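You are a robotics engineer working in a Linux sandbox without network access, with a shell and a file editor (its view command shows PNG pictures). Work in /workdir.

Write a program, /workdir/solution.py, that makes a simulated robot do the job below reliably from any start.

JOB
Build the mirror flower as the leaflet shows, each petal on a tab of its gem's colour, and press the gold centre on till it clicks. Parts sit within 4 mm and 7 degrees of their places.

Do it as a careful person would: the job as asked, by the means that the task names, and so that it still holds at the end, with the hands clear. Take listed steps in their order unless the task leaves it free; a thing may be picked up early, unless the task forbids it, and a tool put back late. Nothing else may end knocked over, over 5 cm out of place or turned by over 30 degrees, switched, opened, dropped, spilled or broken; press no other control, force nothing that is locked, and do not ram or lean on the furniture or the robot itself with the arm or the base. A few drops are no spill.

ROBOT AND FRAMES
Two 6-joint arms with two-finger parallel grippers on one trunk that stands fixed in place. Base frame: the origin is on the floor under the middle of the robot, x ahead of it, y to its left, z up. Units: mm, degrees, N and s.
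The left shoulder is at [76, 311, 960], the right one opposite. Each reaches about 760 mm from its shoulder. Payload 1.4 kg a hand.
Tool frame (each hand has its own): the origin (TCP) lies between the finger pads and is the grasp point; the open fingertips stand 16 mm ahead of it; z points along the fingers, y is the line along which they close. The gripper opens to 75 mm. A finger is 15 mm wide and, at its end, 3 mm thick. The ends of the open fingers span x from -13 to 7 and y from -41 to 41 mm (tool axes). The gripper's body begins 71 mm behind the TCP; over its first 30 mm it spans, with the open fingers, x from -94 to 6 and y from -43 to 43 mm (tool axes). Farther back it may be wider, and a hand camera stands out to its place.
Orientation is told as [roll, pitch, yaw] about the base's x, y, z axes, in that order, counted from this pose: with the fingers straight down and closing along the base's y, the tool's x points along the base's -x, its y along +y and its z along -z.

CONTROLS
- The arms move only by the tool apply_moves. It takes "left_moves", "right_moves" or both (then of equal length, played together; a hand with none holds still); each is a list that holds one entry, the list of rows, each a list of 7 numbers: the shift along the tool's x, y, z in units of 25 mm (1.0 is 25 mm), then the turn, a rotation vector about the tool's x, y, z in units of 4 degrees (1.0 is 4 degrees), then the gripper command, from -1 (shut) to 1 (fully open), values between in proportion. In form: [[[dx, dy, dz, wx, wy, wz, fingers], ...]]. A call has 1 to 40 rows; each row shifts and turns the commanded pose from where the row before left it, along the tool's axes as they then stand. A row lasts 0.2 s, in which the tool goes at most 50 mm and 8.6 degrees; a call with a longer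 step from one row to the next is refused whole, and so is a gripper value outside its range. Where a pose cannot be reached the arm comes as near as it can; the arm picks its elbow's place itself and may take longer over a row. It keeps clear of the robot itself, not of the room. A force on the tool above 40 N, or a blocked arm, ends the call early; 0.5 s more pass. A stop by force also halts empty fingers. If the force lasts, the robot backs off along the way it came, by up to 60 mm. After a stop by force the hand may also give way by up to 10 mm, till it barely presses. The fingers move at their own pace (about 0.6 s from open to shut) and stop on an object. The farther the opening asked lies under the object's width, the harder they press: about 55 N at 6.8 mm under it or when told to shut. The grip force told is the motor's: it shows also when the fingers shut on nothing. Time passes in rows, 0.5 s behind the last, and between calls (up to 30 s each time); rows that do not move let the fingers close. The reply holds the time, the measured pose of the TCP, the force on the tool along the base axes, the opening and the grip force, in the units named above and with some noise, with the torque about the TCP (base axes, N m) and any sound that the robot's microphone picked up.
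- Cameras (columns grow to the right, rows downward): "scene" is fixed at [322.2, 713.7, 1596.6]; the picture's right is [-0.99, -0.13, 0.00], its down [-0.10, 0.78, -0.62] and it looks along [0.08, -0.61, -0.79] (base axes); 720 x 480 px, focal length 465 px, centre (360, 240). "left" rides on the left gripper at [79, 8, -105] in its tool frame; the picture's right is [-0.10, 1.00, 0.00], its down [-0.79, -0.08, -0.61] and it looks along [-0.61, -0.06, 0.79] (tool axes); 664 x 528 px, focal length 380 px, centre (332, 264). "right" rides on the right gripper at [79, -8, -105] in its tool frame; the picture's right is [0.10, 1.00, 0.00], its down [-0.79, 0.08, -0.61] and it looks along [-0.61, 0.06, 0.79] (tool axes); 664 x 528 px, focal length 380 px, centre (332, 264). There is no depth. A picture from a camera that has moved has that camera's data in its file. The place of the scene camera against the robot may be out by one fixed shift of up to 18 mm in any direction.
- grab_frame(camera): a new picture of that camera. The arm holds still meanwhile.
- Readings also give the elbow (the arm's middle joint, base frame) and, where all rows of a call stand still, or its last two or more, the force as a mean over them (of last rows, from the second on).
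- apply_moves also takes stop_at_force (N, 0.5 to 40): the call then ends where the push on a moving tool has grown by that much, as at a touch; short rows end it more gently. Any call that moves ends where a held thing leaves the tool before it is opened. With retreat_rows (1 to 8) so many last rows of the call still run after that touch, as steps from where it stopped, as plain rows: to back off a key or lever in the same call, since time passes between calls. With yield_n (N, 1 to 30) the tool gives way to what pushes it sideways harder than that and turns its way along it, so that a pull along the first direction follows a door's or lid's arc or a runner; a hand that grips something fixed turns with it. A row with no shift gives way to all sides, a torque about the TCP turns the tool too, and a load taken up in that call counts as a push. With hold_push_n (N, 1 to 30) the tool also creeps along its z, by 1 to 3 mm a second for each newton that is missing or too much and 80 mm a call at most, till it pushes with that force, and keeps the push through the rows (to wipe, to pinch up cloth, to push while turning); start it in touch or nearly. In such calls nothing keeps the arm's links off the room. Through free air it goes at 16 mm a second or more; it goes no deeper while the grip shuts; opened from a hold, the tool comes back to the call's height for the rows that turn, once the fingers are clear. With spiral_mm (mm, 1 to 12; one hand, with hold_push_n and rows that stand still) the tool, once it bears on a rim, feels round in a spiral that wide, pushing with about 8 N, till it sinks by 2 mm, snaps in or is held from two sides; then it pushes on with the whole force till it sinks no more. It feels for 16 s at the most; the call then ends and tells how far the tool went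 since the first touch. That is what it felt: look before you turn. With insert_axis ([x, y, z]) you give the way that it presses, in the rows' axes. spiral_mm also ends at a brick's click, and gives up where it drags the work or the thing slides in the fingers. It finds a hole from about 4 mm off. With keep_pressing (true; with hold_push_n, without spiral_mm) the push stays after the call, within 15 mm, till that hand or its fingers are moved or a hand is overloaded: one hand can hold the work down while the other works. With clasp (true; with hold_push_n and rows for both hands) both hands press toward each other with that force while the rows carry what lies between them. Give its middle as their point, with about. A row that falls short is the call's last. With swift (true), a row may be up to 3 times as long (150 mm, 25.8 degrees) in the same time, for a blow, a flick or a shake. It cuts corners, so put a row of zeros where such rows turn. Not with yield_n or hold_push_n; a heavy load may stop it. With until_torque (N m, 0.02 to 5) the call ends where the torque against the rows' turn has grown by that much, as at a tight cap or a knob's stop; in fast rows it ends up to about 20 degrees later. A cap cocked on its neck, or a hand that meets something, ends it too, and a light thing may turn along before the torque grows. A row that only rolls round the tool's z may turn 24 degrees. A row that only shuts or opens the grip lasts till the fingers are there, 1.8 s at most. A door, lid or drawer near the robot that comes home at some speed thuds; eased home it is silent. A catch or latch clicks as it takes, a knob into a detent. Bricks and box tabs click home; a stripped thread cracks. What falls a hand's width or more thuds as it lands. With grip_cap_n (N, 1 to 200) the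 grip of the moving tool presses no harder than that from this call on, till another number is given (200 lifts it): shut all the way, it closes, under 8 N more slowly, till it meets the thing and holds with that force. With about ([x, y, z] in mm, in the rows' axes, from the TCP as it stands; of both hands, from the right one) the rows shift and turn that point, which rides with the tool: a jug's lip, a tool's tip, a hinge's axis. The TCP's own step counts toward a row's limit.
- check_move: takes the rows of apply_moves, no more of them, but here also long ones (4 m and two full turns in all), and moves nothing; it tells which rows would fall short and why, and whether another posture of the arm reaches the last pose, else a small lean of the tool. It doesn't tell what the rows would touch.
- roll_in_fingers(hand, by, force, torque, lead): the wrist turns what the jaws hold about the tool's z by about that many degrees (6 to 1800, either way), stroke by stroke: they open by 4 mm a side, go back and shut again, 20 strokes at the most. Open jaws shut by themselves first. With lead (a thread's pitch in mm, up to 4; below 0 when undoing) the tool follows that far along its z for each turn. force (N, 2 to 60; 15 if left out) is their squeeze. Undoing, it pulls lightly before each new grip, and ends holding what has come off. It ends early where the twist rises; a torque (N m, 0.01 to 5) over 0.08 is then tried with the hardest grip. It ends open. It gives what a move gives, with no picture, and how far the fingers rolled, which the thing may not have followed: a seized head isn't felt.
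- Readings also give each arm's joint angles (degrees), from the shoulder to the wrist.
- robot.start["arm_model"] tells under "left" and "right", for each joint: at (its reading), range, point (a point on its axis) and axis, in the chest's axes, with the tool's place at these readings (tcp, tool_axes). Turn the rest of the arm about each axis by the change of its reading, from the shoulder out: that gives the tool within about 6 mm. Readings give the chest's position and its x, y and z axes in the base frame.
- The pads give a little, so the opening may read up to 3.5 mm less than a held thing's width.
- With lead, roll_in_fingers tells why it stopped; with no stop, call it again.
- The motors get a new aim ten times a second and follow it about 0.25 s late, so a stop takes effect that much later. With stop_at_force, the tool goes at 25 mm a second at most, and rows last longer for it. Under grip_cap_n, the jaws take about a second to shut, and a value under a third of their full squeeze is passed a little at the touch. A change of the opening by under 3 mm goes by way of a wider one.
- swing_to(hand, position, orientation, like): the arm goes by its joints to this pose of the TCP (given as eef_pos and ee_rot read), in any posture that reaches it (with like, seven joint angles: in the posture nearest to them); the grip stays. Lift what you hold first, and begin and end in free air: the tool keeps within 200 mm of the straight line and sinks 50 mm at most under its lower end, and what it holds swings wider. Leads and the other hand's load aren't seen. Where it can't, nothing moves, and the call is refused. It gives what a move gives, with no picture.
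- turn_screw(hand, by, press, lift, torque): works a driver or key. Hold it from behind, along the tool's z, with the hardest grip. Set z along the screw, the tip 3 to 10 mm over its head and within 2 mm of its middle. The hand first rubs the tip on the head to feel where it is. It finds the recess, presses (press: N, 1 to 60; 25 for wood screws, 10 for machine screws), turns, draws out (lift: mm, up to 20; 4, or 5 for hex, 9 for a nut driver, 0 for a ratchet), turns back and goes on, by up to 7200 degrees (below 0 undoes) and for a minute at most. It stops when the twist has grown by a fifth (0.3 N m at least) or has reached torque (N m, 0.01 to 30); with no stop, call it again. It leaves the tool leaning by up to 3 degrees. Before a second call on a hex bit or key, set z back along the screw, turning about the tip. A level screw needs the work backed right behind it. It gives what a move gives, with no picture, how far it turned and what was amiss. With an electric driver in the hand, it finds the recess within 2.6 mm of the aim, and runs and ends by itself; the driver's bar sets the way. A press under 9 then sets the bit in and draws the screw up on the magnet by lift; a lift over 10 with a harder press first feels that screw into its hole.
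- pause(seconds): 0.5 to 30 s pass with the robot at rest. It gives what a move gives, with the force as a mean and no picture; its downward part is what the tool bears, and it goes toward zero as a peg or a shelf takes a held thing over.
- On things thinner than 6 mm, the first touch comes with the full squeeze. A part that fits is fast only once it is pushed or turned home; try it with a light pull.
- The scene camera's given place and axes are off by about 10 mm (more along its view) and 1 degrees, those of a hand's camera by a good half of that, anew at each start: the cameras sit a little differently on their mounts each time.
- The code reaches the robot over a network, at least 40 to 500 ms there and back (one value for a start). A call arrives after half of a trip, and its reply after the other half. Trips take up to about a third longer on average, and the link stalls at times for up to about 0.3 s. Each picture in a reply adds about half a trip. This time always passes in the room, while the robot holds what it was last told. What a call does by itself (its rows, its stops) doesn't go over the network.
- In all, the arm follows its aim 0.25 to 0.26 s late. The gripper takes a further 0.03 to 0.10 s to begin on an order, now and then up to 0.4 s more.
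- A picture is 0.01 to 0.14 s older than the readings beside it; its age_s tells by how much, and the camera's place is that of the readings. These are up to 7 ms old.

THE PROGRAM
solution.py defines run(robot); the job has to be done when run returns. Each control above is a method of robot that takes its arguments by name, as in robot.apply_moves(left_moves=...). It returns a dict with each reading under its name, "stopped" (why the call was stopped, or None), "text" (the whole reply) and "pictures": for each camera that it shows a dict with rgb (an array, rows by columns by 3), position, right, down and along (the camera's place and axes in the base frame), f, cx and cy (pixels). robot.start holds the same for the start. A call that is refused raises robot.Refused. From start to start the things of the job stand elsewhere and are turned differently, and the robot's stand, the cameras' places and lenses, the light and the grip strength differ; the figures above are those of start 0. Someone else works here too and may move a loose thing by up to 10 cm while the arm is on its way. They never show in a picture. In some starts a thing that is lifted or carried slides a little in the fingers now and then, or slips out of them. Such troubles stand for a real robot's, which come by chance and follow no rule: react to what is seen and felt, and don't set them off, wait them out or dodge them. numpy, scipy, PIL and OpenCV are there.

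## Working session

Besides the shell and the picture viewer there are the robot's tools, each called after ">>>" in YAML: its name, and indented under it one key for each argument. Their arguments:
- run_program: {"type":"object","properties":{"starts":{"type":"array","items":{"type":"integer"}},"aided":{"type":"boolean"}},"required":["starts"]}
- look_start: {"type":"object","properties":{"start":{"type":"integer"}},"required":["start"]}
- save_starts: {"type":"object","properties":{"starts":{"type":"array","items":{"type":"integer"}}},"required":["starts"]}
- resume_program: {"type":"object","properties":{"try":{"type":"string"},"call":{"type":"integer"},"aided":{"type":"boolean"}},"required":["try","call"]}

Start 0 reads:
time_s: 0.0
left_eef_pos: [254.0, 469.5, 959.2]
left_ee_rot: [0.2, 1.7, 0.7]
left_ft_force: [0.3, 1.0, -0.4]
left_wrist_torque: [0.01, 0.02, 0.02]
left_width: 74.8
left_grip_force: 0.1
left_joint angles: [-34.9, 5.8, 0.0, 103.5, 71.9, 91.1, -34.2]
left_elbow: [98.0, 326.7, 1225.5]
right_eef_pos: [268.9, -457.2, 960.4]
right_ee_rot: [-0.1, 1.0, -0.7]
right_ft_force: [0.4, -0.5, 1.0]
right_wrist_torque: [0.0, -0.02, 0.02]
right_width: 75.0
right_grip_force: 0.1
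right_joint angles: [-31.6, 6.6, 0.0, 102.3, 71.9, 90.6, -30.9]
right_elbow: [103.8, -326.7, 1223.0]
chest position: [0.3, -0.0, 960.0]
chest axes: [[1.0, 0.0004, 0.0], [-0.0004, 1.0, 0.0], [0.0, 0.0, 1.0]]
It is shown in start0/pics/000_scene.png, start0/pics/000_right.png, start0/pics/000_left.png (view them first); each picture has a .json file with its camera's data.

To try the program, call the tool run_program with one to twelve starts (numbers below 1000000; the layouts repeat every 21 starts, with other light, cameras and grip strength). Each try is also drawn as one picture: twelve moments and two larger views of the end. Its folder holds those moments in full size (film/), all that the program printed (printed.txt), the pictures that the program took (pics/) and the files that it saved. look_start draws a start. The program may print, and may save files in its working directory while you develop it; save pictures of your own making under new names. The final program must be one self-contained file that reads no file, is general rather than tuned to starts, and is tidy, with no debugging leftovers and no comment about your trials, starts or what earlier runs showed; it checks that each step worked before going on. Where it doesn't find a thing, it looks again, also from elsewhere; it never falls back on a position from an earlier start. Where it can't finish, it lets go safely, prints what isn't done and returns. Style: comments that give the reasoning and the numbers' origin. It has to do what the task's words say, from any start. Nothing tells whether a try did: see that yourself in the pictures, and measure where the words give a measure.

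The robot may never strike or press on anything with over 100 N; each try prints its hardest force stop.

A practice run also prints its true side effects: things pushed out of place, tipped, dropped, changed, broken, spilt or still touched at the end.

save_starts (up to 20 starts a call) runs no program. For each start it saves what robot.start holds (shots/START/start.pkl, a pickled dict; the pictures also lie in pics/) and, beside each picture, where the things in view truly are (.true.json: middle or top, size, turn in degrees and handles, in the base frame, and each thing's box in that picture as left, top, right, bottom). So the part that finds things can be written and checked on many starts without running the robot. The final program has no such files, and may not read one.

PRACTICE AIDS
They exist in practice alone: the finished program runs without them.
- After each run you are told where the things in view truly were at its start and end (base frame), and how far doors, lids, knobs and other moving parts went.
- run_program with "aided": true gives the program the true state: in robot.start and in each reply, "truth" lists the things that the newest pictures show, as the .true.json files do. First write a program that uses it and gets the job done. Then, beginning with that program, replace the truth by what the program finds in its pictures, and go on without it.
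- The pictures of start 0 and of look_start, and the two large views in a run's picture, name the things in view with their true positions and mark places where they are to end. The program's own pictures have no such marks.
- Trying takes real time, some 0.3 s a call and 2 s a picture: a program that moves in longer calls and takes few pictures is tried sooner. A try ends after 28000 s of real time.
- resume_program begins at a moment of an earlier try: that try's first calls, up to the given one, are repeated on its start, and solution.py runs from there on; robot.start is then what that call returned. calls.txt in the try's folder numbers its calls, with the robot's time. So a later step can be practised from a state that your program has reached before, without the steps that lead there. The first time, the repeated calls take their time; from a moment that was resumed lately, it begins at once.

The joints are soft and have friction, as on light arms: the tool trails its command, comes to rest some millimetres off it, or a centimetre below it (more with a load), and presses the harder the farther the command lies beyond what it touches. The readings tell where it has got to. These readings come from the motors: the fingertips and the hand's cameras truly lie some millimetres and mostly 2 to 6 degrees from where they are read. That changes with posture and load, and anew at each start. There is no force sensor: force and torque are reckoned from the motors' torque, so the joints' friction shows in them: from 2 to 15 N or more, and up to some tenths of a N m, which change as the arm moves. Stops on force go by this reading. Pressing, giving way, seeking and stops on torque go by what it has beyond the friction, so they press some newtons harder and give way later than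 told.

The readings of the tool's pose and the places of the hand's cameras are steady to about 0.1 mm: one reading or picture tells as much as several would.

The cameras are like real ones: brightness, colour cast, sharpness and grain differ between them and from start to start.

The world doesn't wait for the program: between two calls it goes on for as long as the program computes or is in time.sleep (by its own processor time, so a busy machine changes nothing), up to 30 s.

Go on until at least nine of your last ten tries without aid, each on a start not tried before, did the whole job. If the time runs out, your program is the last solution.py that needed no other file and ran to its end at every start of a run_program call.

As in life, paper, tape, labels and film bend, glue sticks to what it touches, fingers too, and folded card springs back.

```bash
cd /workdir; ls -laR . | head -50; for f in start0/pics/*.json; do echo $f; cat $f; echo; done; nproc; free -g; python3 -c "import cv2, scipy, numpy; print(cv2.__version__, scipy.__version__, numpy.__version__)"; python3 --version
```

```text
.:
total 16
drwxr-xr-x  4 agent agent 4096 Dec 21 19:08 .
drwxr-xr-x 22 root  root  4096 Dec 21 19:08 ..
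drwxr-xr-x  2 agent agent 4096 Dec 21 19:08 pics
drwxr-xr-x  3 agent agent 4096 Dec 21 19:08 start0

./pics:
total 8
drwxr-xr-x 2 agent agent 4096 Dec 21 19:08 .
drwxr-xr-x 4 agent agent 4096 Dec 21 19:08 ..

./start0:
total 12
drwxr-xr-x 3 agent agent 4096 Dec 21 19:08 .
drwxr-xr-x 4 agent agent 4096 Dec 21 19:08 ..
drwxr-xr-x 2 agent agent 4096 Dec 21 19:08 pics

./start0/pics:
total 1340
drwxr-xr-x 2 agent agent   4096 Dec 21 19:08 .
drwxr-xr-x 3 agent agent   4096 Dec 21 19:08 ..
-rw-r--r-- 1 agent agent    197 Jan  1  1970 000_left.json
-rw-r--r-- 1 agent agent 417595 Jan  1  1970 000_left.png
-rw-r--r-- 1 agent agent    195 Jan  1  1970 000_right.json
-rw-r--r-- 1 agent agent 436919 Jan  1  1970 000_right.png
-rw-r--r-- 1 agent agent    197 Jan  1  1970 000_scene.json
-rw-r--r-- 1 agent agent 492179 Jan  1  1970 000_scene.png
start0/pics/000_left.json
{"position": [177.1, 476.3, 1066.5], "right": [0.0869, 0.9962, 0.0022], "down": [0.8057, -0.0716, 0.5879], "along": [0.5858, -0.0494, -0.8089], "f": 379.8, "cx": 332.0, "cy": 264.0, "age_s": 0.027}
start0/pics/000_right.json
{"position": [191.8, -463.8, 1066.1], "right": [-0.0835, 0.9965, 0.0016], "down": [0.7992, 0.066, 0.5975], "along": [0.5952, 0.0512, -0.802], "f": 379.8, "cx": 332.0, "cy": 264.0, "age_s": 0.046}
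start0/pics/000_scene.json
{"position": [322.2, 713.7, 1596.6], "right": [-0.9916, -0.1293, 0.0], "down": [-0.1017, 0.7798, -0.6177], "along": [0.0799, -0.6125, -0.7864], "f": 465.0, "cx": 360.0, "cy": 240.0, "age_s": 0.075}
2
               total        used        free      shared  buff/cache   available
Mem:               3           0           3           0           0           3
Swap:              0           0           0
4.12.0 1.16.1 2.3.5
Python 3.13.15
```

View /workdir/start0/pics/000_scene.png

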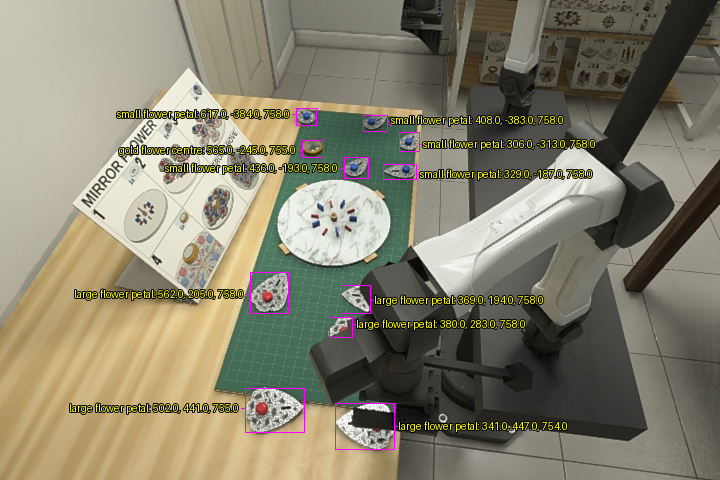

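View /workdir/start0/pics/000_right.png

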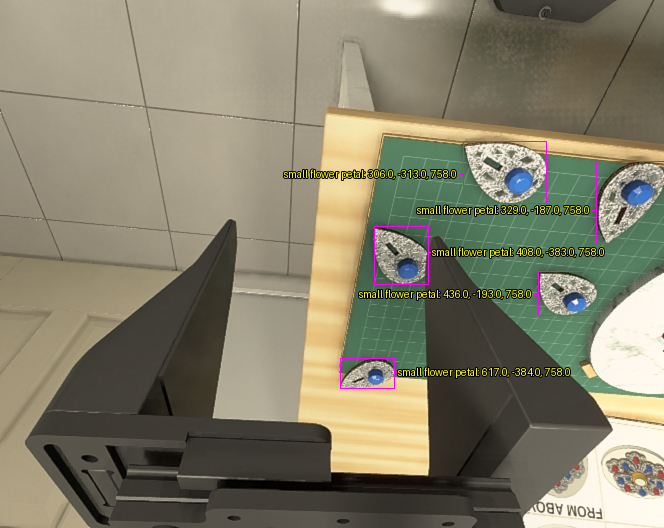

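View /workdir/start0/pics/000_left.png

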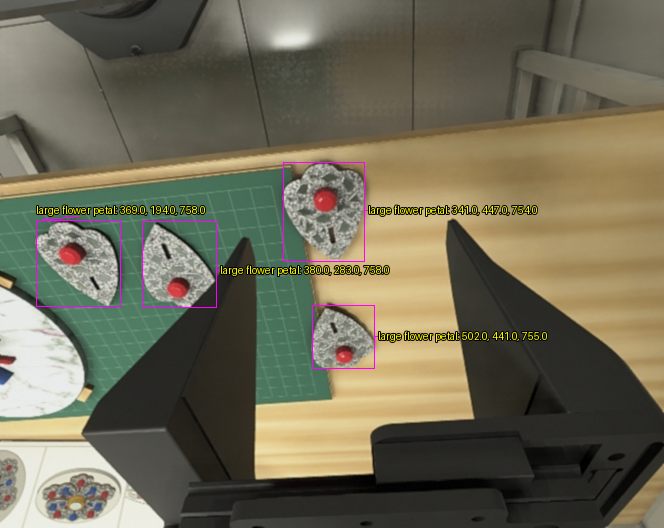

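>>> save_starts:
  starts: [0,1,2,3,4,5,6,7,8,9,10,11,12,13,14,15,16,17,18,19]

```text
shots/0: start.pkl, pics/000_scene.true.json, pics/000_right.true.json, pics/000_left.true.json
shots/1: start.pkl, pics/000_scene.true.json, pics/000_right.true.json, pics/000_left.true.json
shots/2: start.pkl, pics/000_scene.true.json, pics/000_right.true.json, pics/000_left.true.json
shots/3: start.pkl, pics/000_scene.true.json, pics/000_right.true.json, pics/000_left.true.json
shots/4: start.pkl, pics/000_scene.true.json, pics/000_right.true.json, pics/000_left.true.json
shots/5: start.pkl, pics/000_scene.true.json, pics/000_right.true.json, pics/000_left.true.json
shots/6: start.pkl, pics/000_scene.true.json, pics/000_right.true.json, pics/000_left.true.json
shots/7: start.pkl, pics/000_scene.true.json, pics/000_right.true.json, pics/000_left.true.json
shots/8: start.pkl, pics/000_scene.true.json, pics/000_right.true.json, pics/000_left.true.json
shots/9: start.pkl, pics/000_scene.true.json, pics/000_right.true.json, pics/000_left.true.json
shots/10: start.pkl, pics/000_scene.true.json, pics/000_right.true.json, pics/000_left.true.json
shots/11: start.pkl, pics/000_scene.true.json, pics/000_right.true.json, pics/000_left.true.json
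shots/12: start.pkl, pics/000_scene.true.json, pics/000_right.true.json, pics/000_left.true.json
shots/13: start.pkl, pics/000_scene.true.json, pics/000_right.true.json, pics/000_left.true.json
shots/14: start.pkl, pics/000_scene.true.json, pics/000_right.true.json, pics/000_left.true.json
shots/15: start.pkl, pics/000_scene.true.json, pics/000_right.true.json, pics/000_left.true.json
shots/16: start.pkl, pics/000_scene.true.json, pics/000_right.true.json, pics/000_left.true.json
shots/17: start.pkl, pics/000_scene.true.json, pics/000_right.true.json, pics/000_left.true.json
shots/18: start.pkl, pics/000_scene.true.json, pics/000_right.true.json, pics/000_left.true.json
shots/19: start.pkl, pics/000_scene.true.json, pics/000_right.true.json, pics/000_left.true.json
```

>>> look_start:
  start: 1

```text
time_s: 0.0
left_eef_pos: [280.5, 178.9, 1009.0]
left_ee_rot: [1.2, 0.6, -0.9]
left_ft_force: [-0.8, 0.2, -0.2]
left_wrist_torque: [0.02, -0.02, -0.03]
left_width: 75.2
left_grip_force: 0.0
left_joint angles: [25.3, 5.3, 0.0, 92.5, 83.1, 90.9, 24.3]
left_elbow: [100.0, 281.5, 1223.6]
right_eef_pos: [318.0, -102.0, 963.2]
right_ee_rot: [0.2, -0.5, 0.8]
right_ft_force: [0.5, -0.1, 0.0]
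right_wrist_torque: [-0.02, 0.02, 0.02]
right_width: 75.2
right_grip_force: 0.1
right_joint angles: [33.4, 19.2, 0.0, 85.8, 74.4, 90.1, 32.6]
right_elbow: [149.2, -239.0, 1207.3]
chest position: [-0.1, -0.1, 960.1]
chest axes: [[1.0, 0.0004, 0.0], [-0.0004, 1.0, 0.0], [0.0, 0.0, 1.0]]
pictures: runs/002_start1/pics/000_scene.png, runs/002_start1/pics/000_right.png, runs/002_start1/pics/000_left.png
```

```bash
cd /workdir; cat shots/0/pics/000_scene.true.json; echo; python3 -c "
import pickle
d=pickle.load(open('shots/0/start.pkl','rb'))
for k,v in d.items():
    if k=='pictures':
        for c,p in v.items(): print(c,{a:(b if a!='rgb' else b.shape) for a,b in p.items()})
    else: print(k,v)
"; ls -R runs shots/0
```

```text
{"time_s": 0.0, "things": [{"name": "large flower petal", "centre": [502.0, 441.0, 755.0], "size": [74.0, 103.0, 20.0], "yaw": -79.0, "tilt": 8, "foot_top_z": [739.0, 771.0], "box": [245, 388, 304, 432]}, {"name": "large flower petal", "centre": [380.0, 283.0, 758.0], "size": [74.0, 103.0, 20.0], "yaw": -90.0, "tilt": 0, "foot_top_z": [748.0, 768.0], "box": [329, 317, 352, 337]}, {"name": "large flower petal", "centre": [369.0, 194.0, 758.0], "size": [74.0, 103.0, 20.0], "yaw": 90.0, "tilt": 0, "foot_top_z": [748.0, 768.0], "box": [341, 285, 370, 313]}, {"name": "large flower petal", "centre": [341.0, 447.0, 754.0], "size": [74.0, 103.0, 20.0], "yaw": 93.0, "tilt": 7, "foot_top_z": [739.0, 769.0], "box": [335, 403, 394, 449]}, {"name": "large flower petal", "centre": [562.0, 205.0, 758.0], "size": [74.0, 103.0, 20.0], "yaw": -16.0, "tilt": 0, "foot_top_z": [748.0, 768.0], "box": [250, 272, 288, 313]}, {"name": "small flower petal", "centre": [329.0, -187.0, 758.0], "size": [50.0, 83.0, 20.0], "yaw": 98.0, "tilt": 0, "foot_top_z": [748.0, 768.0], "box":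 [383, 164, 416, 179]}, {"name": "small flower petal", "centre": [436.0, -193.0, 758.0], "size": [50.0, 83.0, 20.0], "yaw": -31.0, "tilt": 0, "foot_top_z": [748.0, 768.0], "box": [344, 157, 368, 178]}, {"name": "small flower petal", "centre": [408.0, -383.0, 758.0], "size": [50.0, 83.0, 20.0], "yaw": -45.0, "tilt": 0, "foot_top_z": [748.0, 768.0], "box": [363, 115, 387, 131]}, {"name": "small flower petal", "centre": [306.0, -313.0, 758.0], "size": [50.0, 83.0, 20.0], "yaw": -23.0, "tilt": 0, "foot_top_z": [748.0, 768.0], "box": [399, 132, 419, 151]}, {"name": "small flower petal", "centre": [617.0, -384.0, 758.0], "size": [50.0, 83.0, 20.0], "yaw": 42.0, "tilt": 0, "foot_top_z": [748.0, 768.0], "box": [296, 108, 316, 125]}, {"name": "gold flower centre", "centre": [565.0, -245.0, 755.0], "size": [54.0, 54.0, 14.0], "yaw": -50.0, "tilt": 0, "foot_top_z": [748.0, 762.0], "box": [302, 140, 323, 157]}]}
stopped None
text time_s: 0.0
left_eef_pos: [254.0, 469.5, 959.2]
left_ee_rot: [0.2, 1.7, 0.7]
left_ft_force: [0.3, 1.0, -0.4]
left_wrist_torque: [0.01, 0.02, 0.02]
left_width: 74.8
left_grip_force: 0.1
left_joint angles: [-34.9, 5.8, 0.0, 103.5, 71.9, 91.1, -34.2]
left_elbow: [98.0, 326.7, 1225.5]
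right_eef_pos: [268.9, -457.2, 960.4]
right_ee_rot: [-0.1, 1.0, -0.7]
right_ft_force: [0.4, -0.5, 1.0]
right_wrist_torque: [0.0, -0.02, 0.02]
right_width: 75.0
right_grip_force: 0.1
right_joint angles: [-31.6, 6.6, 0.0, 102.3, 71.9, 90.6, -30.9]
right_elbow: [103.8, -326.7, 1223.0]
chest position: [0.3, -0.0, 960.0]
chest axes: [[1.0, 0.0004, 0.0], [-0.0004, 1.0, 0.0], [0.0, 0.0, 1.0]]
time_s 0.0
left_eef_pos [254.0, 469.5, 959.2]
left_ee_rot [0.2, 1.7, 0.7]
left_ft_force [0.3, 1.0, -0.4]
left_wrist_torque [0.01, 0.02, 0.02]
left_width 74.8
left_grip_force 0.1
left_joint angles [-34.9, 5.8, 0.0, 103.5, 71.9, 91.1, -34.2]
left_elbow [98.0, 326.7, 1225.5]
right_eef_pos [268.9, -457.2, 960.4]
right_ee_rot [-0.1, 1.0, -0.7]
right_ft_force [0.4, -0.5, 1.0]
right_wrist_torque [0.0, -0.02, 0.02]
right_width 75.0
right_grip_force 0.1
right_joint angles [-31.6, 6.6, 0.0, 102.3, 71.9, 90.6, -30.9]
right_elbow [103.8, -326.7, 1223.0]
chest position [0.3, -0.0, 960.0]
chest axes [[1.0, 0.0004, 0.0], [-0.0004, 1.0, 0.0], [0.0, 0.0, 1.0]]
scene {'position': array([ 322.2,  713.7, 1596.6]), 'right': array([-0.9916, -0.1293,  0.    ]), 'down': array([-0.1017,  0.7798, -0.6177]), 'along': array([ 0.0799, -0.6125, -0.7864]), 'f': 465.0, 'cx': 360.0, 'cy': 240.0, 'age_s': 0.075, 'rgb': (480, 720, 3)}
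right {'position': array([ 191.8, -463.8, 1066.1]), 'right': array([-0.0835,  0.9965,  0.0016]), 'down': array([0.7992, 0.066 , 0.5975]), 'along': array([ 0.5952,  0.0512, -0.802 ]), 'f': 379.8, 'cx': 332.0, 'cy': 264.0, 'age_s': 0.046, 'rgb': (528, 664, 3)}
left {'position': array([ 177.1,  476.3, 1066.5]), 'right': array([0.0869, 0.9962, 0.0022]), 'down': array([ 0.8057, -0.0716,  0.5879]), 'along': array([ 0.5858, -0.0494, -0.8089]), 'f': 379.8, 'cx': 332.0, 'cy': 264.0, 'age_s': 0.027, 'rgb': (528, 664, 3)}
arm_model {'left': {'at': [-34.88, 5.77, 0.0, 103.53, 71.95, 91.13, -34.17], 'range': [[-148.0, 173.0], [-88.0, 118.0], [0.0, 0.0], [2.0, 175.0], [-88.0, 88.0], [2.0, 178.0], [-118.0, 118.0]], 'point': [[60.0, 300.0, -40.9], [76.4, 311.4, 0.0], [76.4, 311.4, 0.0], [98.2, 326.6, 262.7], [304.2, 470.1, 238.3], [335.2, 491.8, 163.5], [301.8, 469.4, 129.1]], 'axis': [[0.0, 0.0, -1.0], [-0.5718, 0.8204, 0.0], [0.0, 0.0, 0.0], [-0.5718, 0.8204, 0.0], [-0.5718, 0.8204, 0.0], [0.8202, 0.5717, -0.0217], [0.029, -0.0037, 0.9996]], 'slides': [False, False, False, False, False, False, False], 'tcp': [254.0, 469.3, -0.6], 'tool_axes': [[-0.9995, -0.0122, 0.029], [-0.0121, 0.9999, 0.0041], [-0.029, 0.0037, -0.9996]]}, 'right': {'at': [-31.62, 6.57, 0.0, 102.32, 71.94, 90.57, -30.9], 'range': [[-148.0, 173.0], [-88.0, 118.0], [0.0, 0.0], [2.0, 175.0], [-88.0, 88.0], [2.0, 178.0], [-118.0, 118.0]], 'point': [[60.0, -300.0, -40.9], [77.0, -310.5, 0.0], [77.0, -310.5, 0.0], [102.8, -326.3, 262.3], [316.7, -458.0, 239.7], [349.4, -478.2, 165.1], [315.1, -457.5, 130.4]], 'axis': [[0.0, 0.0, 1.0], [0.5243, 0.8515, 0.0], [0.0, 0.0, 0.0], [0.5243, 0.8515, 0.0], [0.5243, 0.8515, 0.0], [-0.8514, 0.5243, 0.0146], [-0.0177, -0.0008, -0.9998]], 'slides': [False, False, False, False, False, False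, False], 'tcp': [268.8, -457.1, 0.2], 'tool_axes': [[-0.9998, 0.0125, 0.0176], [0.0125, 0.9999, -0.001], [-0.0177, -0.0008, -0.9998]]}}
runs:
002_start1

runs/002_start1:
pics

runs/002_start1/pics:
000_left.json
000_left.png
000_right.json
000_right.png
000_scene.json
000_scene.png

shots/0:
pics
start.pkl

shots/0/pics:
000_left.json
000_left.png
000_left.true.json
000_right.json
000_right.png
000_right.true.json
000_scene.json
000_scene.png
000_scene.true.json
```

View /workdir/runs/002_start1/pics/000_scene.png

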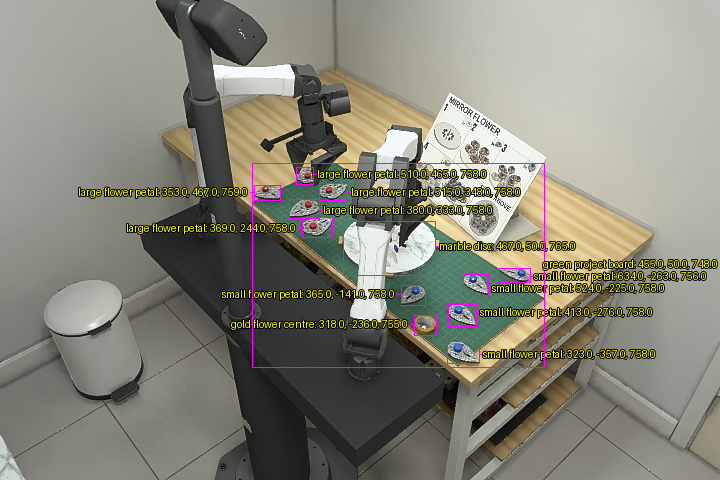

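```bash
cd /workdir; cat > mont.py <<'E'
import sys, cv2, numpy as np
def mont(files, out, cols, scale=1.0):
    ims=[cv2.imread(f) if isinstance(f,str) else f for f in files]
    ims=[cv2.resize(i,None,fx=scale,fy=scale,interpolation=cv2.INTER_AREA if scale<1 else cv2.INTER_CUBIC) for i in ims]
    h=max(i.shape[0] for i in ims); w=max(i.shape[1] for i in ims)
    rows=(len(ims)+cols-1)//cols
    M=np.zeros((rows*h,cols*w,3),np.uint8)
    for k,i in enumerate(ims):
        M[(k//cols)*h:(k//cols)*h+i.shape[0],(k%cols)*w:(k%cols)*w+i.shape[1]]=i
    cv2.imwrite(out,M)
if __name__=='__main__':
    mont(sys.argv[4:],sys.argv[1],int(sys.argv[2]),float(sys.argv[3]))
E
mkdir -p v; python3 mont.py v/a.png 3 0.9 shots/{2,3,4,5,6,7,8,9,10}/pics/000_scene.png; python3 mont.py v/b.png 3 0.9 shots/{11,12,13,14,15,16,17,18,19}/pics/000_scene.png
python3 - <<'E'
import json,pickle
for s in range(20):
    T={}
    for c in ['scene','left','right']:
        for t in json.load(open(f'shots/{s}/pics/000_{c}.true.json'))['things']:
            T[(t['name'],tuple(t['centre']))]=t
    d=pickle.load(open(f'shots/{s}/start.pkl','rb'))
    print(s,'scene',d['pictures']['scene']['position'],d['pictures']['scene']['f'],d['pictures']['left']['f'],d['pictures']['right']['f'],'L',d['left_eef_pos'],'R',d['right_eef_pos'],d['chest position'])
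    print('   ',' '.join(f"{k[0].split()[0][:2]}{tuple(int(x) for x in k[1])}y{int(t['yaw'])}"+(f"t{t['tilt']}" if t['tilt'] else '') for k,t in sorted(T.items())))
    if s==1: print([t for k,t in T.items() if 'petal' not in k[0]])
E
```

```text
0 scene [ 322.2  713.7 1596.6] 465.0 379.8 379.8 L [254.0, 469.5, 959.2] R [268.9, -457.2, 960.4] [0.3, -0.0, 960.0]
    go(565, -245, 755)y-50 la(341, 447, 754)y93t7 la(369, 194, 758)y90 la(380, 283, 758)y-90 la(502, 441, 755)y-79t8 la(562, 205, 758)y-16 sm(306, -313, 758)y-23 sm(329, -187, 758)y98 sm(408, -383, 758)y-45 sm(436, -193, 758)y-31 sm(617, -384, 758)y42
1 scene [-526.1 -953.8 1955.3] 659.4 379.8 379.8 L [280.5, 178.9, 1009.0] R [318.0, -102.0, 963.2] [-0.1, -0.1, 960.1]
    go(318, -236, 755)y80 gr(455, 50, 748)y-90 la(353, 467, 759)y1t10 la(369, 244, 758)y90 la(380, 333, 758)y-90 la(510, 465, 758)y123 la(515, 348, 758)y88 ma(467, 50, 765)y-90 sm(323, -357, 758)y9 sm(365, -141, 758)y-86 sm(413, -276, 758)y-1 sm(524, -225, 758)y-8 sm(634, -263, 756)y-147t10
[{'name': 'gold flower centre', 'centre': [318.0, -236.0, 755.0], 'size': [54.0, 54.0, 14.0], 'yaw': 80.0, 'tilt': 0, 'foot_top_z': [748.0, 762.0], 'box': [109, 15, 192, 101]}, {'name': 'marble disc', 'centre': [467.0, 50.0, 765.0], 'size': [260.0, 260.0, 34.0], 'yaw': -90.0, 'tilt': 0, 'foot_top_z': [748.0, 782.0], 'box': [334, 131, 600, 341]}, {'name': 'green project board', 'centre': [455.0, 50.0, 748.0], 'size': [840.0, 330.0, 16.0], 'yaw': -90.0, 'tilt': 0, 'foot_top_z': [740.0, 756.0], 'box': [0, 0, 664, 367]}]
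2 scene [  62.5 -864.7 1891.6] 653.3 379.8 379.8 L [284.4, 421.6, 960.0] R [230.5, -503.1, 1013.1] [-0.1, -0.1, 960.0]
    go(514, -490, 752)y65t10 la(369, 144, 758)y90 la(380, 262, 758)y-67 la(393, 391, 756)y5t6 la(554, 165, 758)y94 la(621, 303, 758)y12 sm(340, -443, 758)y-142 sm(457, -387, 758)y-27 sm(509, -260, 758)y-122 sm(636, -432, 755)y51t10 sm(643, -321, 755)y95t7
3 scene [ 144.1  577.4 1727.4] 451.7 379.8 379.8 L [340.2, 203.5, 962.7] R [271.8, -446.1, 959.9] [0.0, -0.2, 960.0]
    go(462, -358, 755)y-78 gr(455, 50, 748)y-90 la(369, 244, 758)y90 la(380, 333, 758)y-90 la(388, 497, 755)y-153t6 la(549, 277, 758)y-100 la(566, 464, 758)y-114 ma(467, 50, 765)y-90 sm(313, -204, 758)y-10 sm(432, -224, 758)y-105 sm(523, -259, 758)y-4 sm(581, -385, 756)y-31t10 sm(621, -252, 758)y-94t11
4 scene [ 142.2 -247.4 1825.8] 491.7 379.8 379.8 L [291.3, 411.9, 957.9] R [267.5, -578.6, 964.2] [0.1, 0.0, 960.0]
    go(627, -528, 753)y75t14 la(385, 292, 758)y-3 la(419, 94, 758)y90 la(431, 183, 758)y-90 la(553, 112, 758)y25 la(599, 296, 758)y135 sm(367, -386, 758)y-128 sm(415, -291, 758)y-86 sm(504, -478, 758)y95 sm(535, -292, 758)y117 sm(565, -383, 758)y-90
5 scene [ 292.7  667.3 1622.4] 442.4 379.8 379.8 L [254.4, 475.3, 984.4] R [265.0, -448.6, 1005.0] [-0.1, 0.0, 960.1]
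    go(416, -388, 752)y63t10 la(419, 244, 758)y90 la(431, 333, 758)y-90 la(454, 454, 758)y-14 la(586, 272, 758)y-96 la(637, 470, 758)y-144 sm(443, -222, 758)y-82 sm(469, -308, 758)y94 sm(565, -233, 758)y-90 sm(628, -145, 758)y75 sm(681, -287, 756)y-79t9
6 scene [ -629.8 -1301.9  2298.9] 659.4 379.8 379.8 L [282.3, 180.9, 1003.2] R [271.1, -444.6, 960.7] [0.1, -0.0, 959.9]
    go(531, -337, 755)y67 gr(505, 50, 748)y-90 la(380, 354, 758)y66 la(419, 244, 758)y90 la(446, 554, 750)y27 la(614, 271, 758)y-163 la(615, 427, 758)y25 ma(517, 50, 765)y-90 sm(415, -141, 758)y-86 sm(421, -350, 758)y-38 sm(440, -226, 758)y85 sm(554, -155, 758)y-159 sm(658, -258, 758)y165
7 scene [ 299.2  552.  1622.2] 454.2 379.8 379.8 L [290.9, 418.0, 961.0] R [228.5, -501.6, 960.4] [-0.1, 0.1, 960.0]
    go(544, -458, 755)y44 la(419, 94, 758)y90 la(431, 183, 758)y-90 la(457, 349, 755)y-168t6 la(576, 258, 758)y106 la(604, 112, 758)y-169 sm(368, -383, 758)y160 sm(439, -494, 758)y-46 sm(457, -367, 758)y-11 sm(588, -295, 758)y-54 sm(675, -409, 757)y174t18
8 scene [-225.3 -548.6 1924. ] 659.4 379.8 379.8 L [262.4, 456.9, 960.2] R [314.1, -117.1, 963.1] [-0.1, -0.0, 960.1]
    go(560, -406, 755)y139 gr(455, 0, 748)y-90 la(369, 194, 758)y90 la(380, 283, 758)y-90 la(386, 433, 756)y-149t8 la(510, 213, 758)y162 la(546, 423, 758)y-172 ma(467, 0, 765)y-90 sm(337, -361, 758)y-104 sm(390, -276, 758)y85 sm(429, -197, 758)y81 sm(515, -283, 758)y-90 sm(582, -208, 758)y-100
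9 scene [  -28.2 -1028.5  2141.2] 659.4 379.8 379.8 L [333.1, 216.3, 963.1] R [282.6, -425.5, 958.1] [-0.2, -0.1, 959.9]
    go(453, -136, 755)y90 gr(455, 50, 748)y-90 la(369, 244, 758)y90 la(380, 333, 758)y-90 la(448, 487, 756)y-82t8 la(535, 272, 758)y-96 la(607, 411, 758)y-153 ma(467, 50, 765)y-90 sm(365, -141, 758)y-86 sm(390, -226, 758)y85 sm(399, -355, 758)y99 sm(564, -143, 758)y-2 sm(619, -305, 758)y155
10 scene [ 257.4 -632.7 1720.1] 504.0 379.8 379.8 L [286.5, 417.4, 958.7] R [228.1, -500.2, 959.8] [0.0, 0.1, 959.9]
    go(564, -291, 755)y39 la(381, 301, 758)y-70 la(419, 94, 758)y90 la(431, 183, 758)y-90 la(579, 326, 757)y-65t9 la(619, 172, 758)y139 sm(392, -331, 758)y-175 sm(430, -434, 758)y-90 sm(518, -522, 758)y-133t13 sm(621, -384, 758)y69 sm(683, -486, 756)y45t12
11 scene [ -440.8 -1052.1  1920.2] 659.4 379.8 379.8 L [231.0, 493.4, 991.6] R [284.5, -427.6, 961.5] [-0.1, -0.0, 960.0]
    go(318, -166, 755)y-88 la(369, 244, 758)y90 la(382, 375, 758)y-130 la(382, 559, 750)y-134 la(566, 474, 757)y102t13 sm(326, -330, 758)y48 sm(425, -138, 758)y-62 sm(428, -291, 758)y170 sm(585, -130, 758)y-78 sm(618, -344, 758)y76
12 scene [ 355.3 -723.3 1559.8] 464.6 379.8 379.8 L [274.8, 439.2, 960.0] R [241.0, -483.8, 960.1] [0.2, 0.0, 960.2]
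    go(482, -431, 755)y167 la(369, 144, 758)y90 la(381, 233, 758)y-90 la(427, 414, 754)y-162t5 la(506, 157, 758)y-161 la(614, 300, 758)y147 sm(360, -399, 758)y98 sm(365, -241, 758)y-86 sm(390, -326, 758)y85 sm(540, -249, 758)y96 sm(587, -424, 758)y-131
13 scene [   26.2 -1662.3  1264.9] 659.4 379.8 379.8 L [313.3, 111.7, 963.6] R [246.5, -478.6, 959.8] [-0.2, -0.1, 959.9]
    go(593, -310, 755)y65 gr(455, -50, 748)y-90 la(348, 388, 756)y-147t8 la(369, 144, 758)y90 la(381, 233, 758)y-90 la(538, 192, 758)y-179 la(543, 359, 758)y-157 ma(467, -50, 765)y-90 sm(324, -336, 758)y74 sm(350, -463, 758)y8 sm(437, -399, 758)y-166 sm(492, -248, 758)y-175 sm(632, -421, 756)y67t10
14 scene [ 363.  -842.3 1431.5] 478.5 379.8 379.8 L [287.4, 426.8, 1015.8] R [233.7, -491.0, 999.4] [-0.1, -0.2, 960.0]
    go(472, -491, 751)y-146t10 la(515, 253, 758)y7 la(519, 144, 758)y90 la(526, 382, 756)y127t11 la(668, 156, 758)y50 la(716, 321, 758)y-102 sm(540, -326, 758)y85 sm(548, -244, 758)y-100 sm(576, -448, 758)y6 sm(689, -449, 758)y-149 sm(741, -330, 758)y-101
15 scene [  18.7 -408.8 2134.2] 659.4 379.8 379.8 L [292.1, 410.2, 961.3] R [336.6, -271.9, 962.4] [-0.2, -0.1, 960.0]
    go(322, -312, 755)y28 gr(455, -100, 748)y-90 la(369, 94, 758)y90 la(381, 183, 758)y-90 la(485, 293, 758)y4 la(531, 150, 758)y-124 la(618, 301, 758)y116 ma(467, -100, 765)y-90 sm(379, -417, 758)y-127 sm(388, -527, 757)y157t10 sm(495, -331, 758)y3 sm(623, -477, 758)y123 sm(645, -370, 754)y129t8
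16 scene [  52.1  450.6 1730.6] 503.5 379.8 379.8 L [280.8, 429.3, 960.0] R [238.1, -493.5, 960.4] [0.0, -0.1, 960.0]
    go(602, -485, 752)y-17t11 la(369, 144, 758)y90 la(381, 233, 758)y-90 la(406, 391, 756)y-10t7 la(507, 153, 758)y-170 la(581, 358, 758)y17 sm(350, -354, 758)y128 sm(413, -246, 758)y11 sm(492, -429, 758)y176 sm(540, -249, 758)y96 sm(614, -373, 758)y-163
17 scene [  85.3 -973.2 1733.1] 659.4 379.8 379.8 L [300.1, 143.8, 962.0] R [249.5, -104.9, 1021.4] [0.0, 0.1, 960.1]
    fl(730, 76, 873)y-84 go(480, -368, 755)y-90 gr(405, 0, 748)y-90 la(319, 194, 758)y90 la(329, 372, 758)y90 la(330, 283, 758)y-90 la(459, 440, 755)y-68t7 la(538, 224, 758)y-3 ma(417, 0, 765)y-90 sm(329, -286, 758)y90 sm(356, -367, 758)y-87 sm(418, -194, 758)y149 sm(500, -291, 758)y105 sm(551, -394, 758)y-9
18 scene [ 233.4  583.  1710.3] 391.1 379.8 379.8 L [283.8, 426.5, 959.4] R [229.5, -489.9, 1014.6] [0.1, 0.0, 959.9]
    go(465, -489, 752)y172t10 la(337, 271, 758)y50 la(352, 456, 750)y142 la(369, 144, 758)y90 la(506, 355, 758)y-134 la(536, 172, 758)y-96 sm(390, -326, 758)y85 sm(415, -234, 758)y108 sm(515, -333, 758)y-90 sm(584, -451, 758)y22 sm(636, -341, 755)y139t11
19 scene [ -422.8 -1543.7  2254.6] 659.4 379.8 379.8 L [262.4, 458.8, 1006.6] R [264.1, -463.8, 959.4] [0.0, -0.2, 960.0]
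    go(534, -439, 752)y-17t10 la(358, 260, 758)y145 la(379, 372, 758)y90 la(500, 484, 750)y90 la(554, 220, 758)y151 la(604, 362, 758)y6 sm(365, -191, 758)y-86 sm(390, -276, 758)y85 sm(423, -374, 758)y-176 sm(515, -283, 758)y-90 sm(639, -368, 755)y80t8
```

View /workdir/v/a.png

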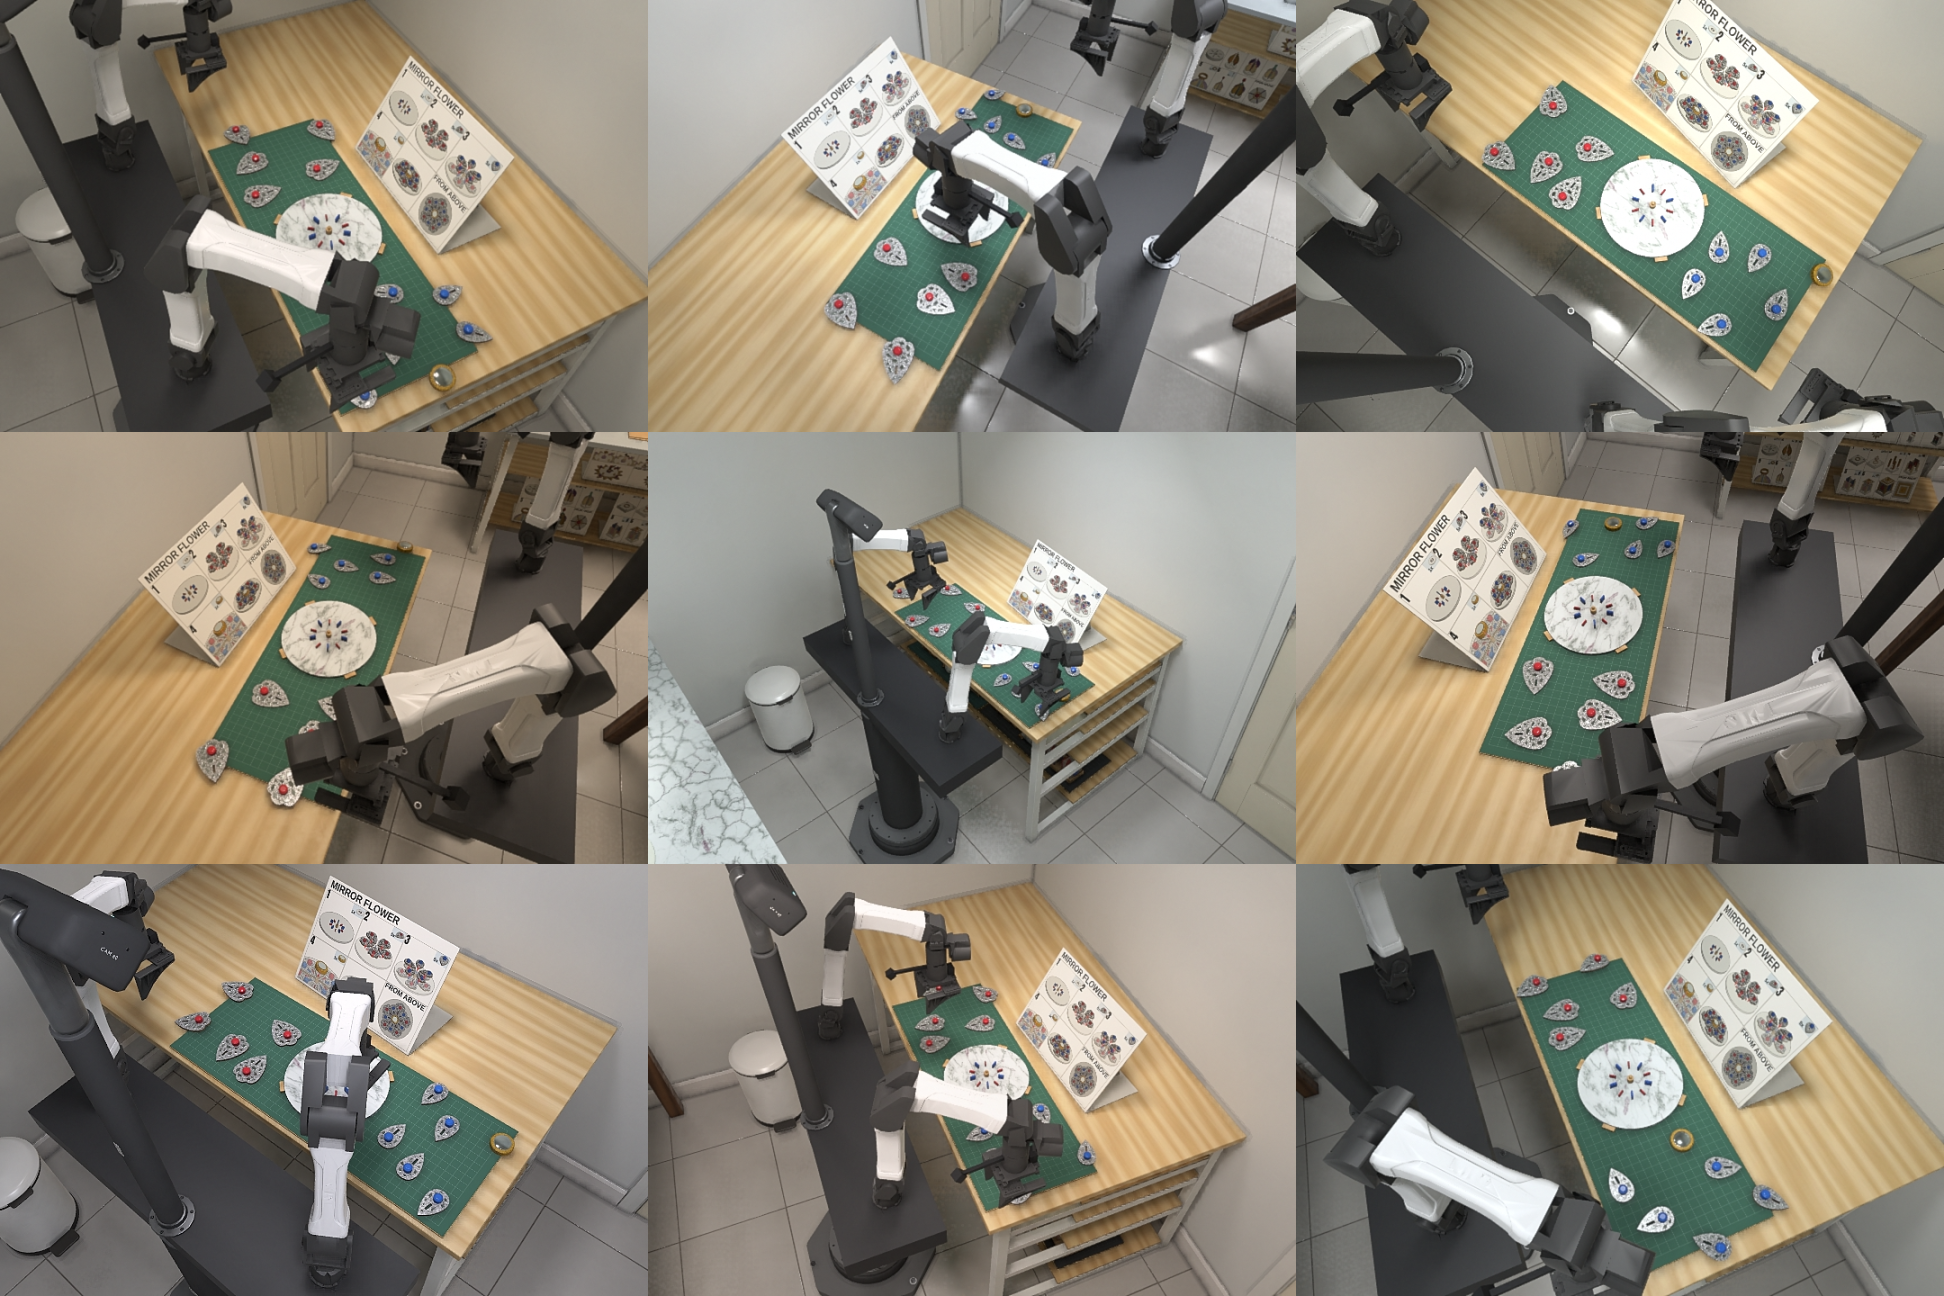

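```bash
cd /workdir; python3 - <<'E'
import cv2
a=cv2.imread('shots/4/pics/000_scene.png')[0:300,330:600]
b=cv2.imread('shots/8/pics/000_scene.png')[0:300,300:570]
from mont import mont
mont([a,b],'v/a.png',2,3.5)
E
python3 mont.py v/b.png 3 0.9 shots/{1,3,8,13,15,17}/pics/000_{left,right}.png
```

```text
(no output)
```

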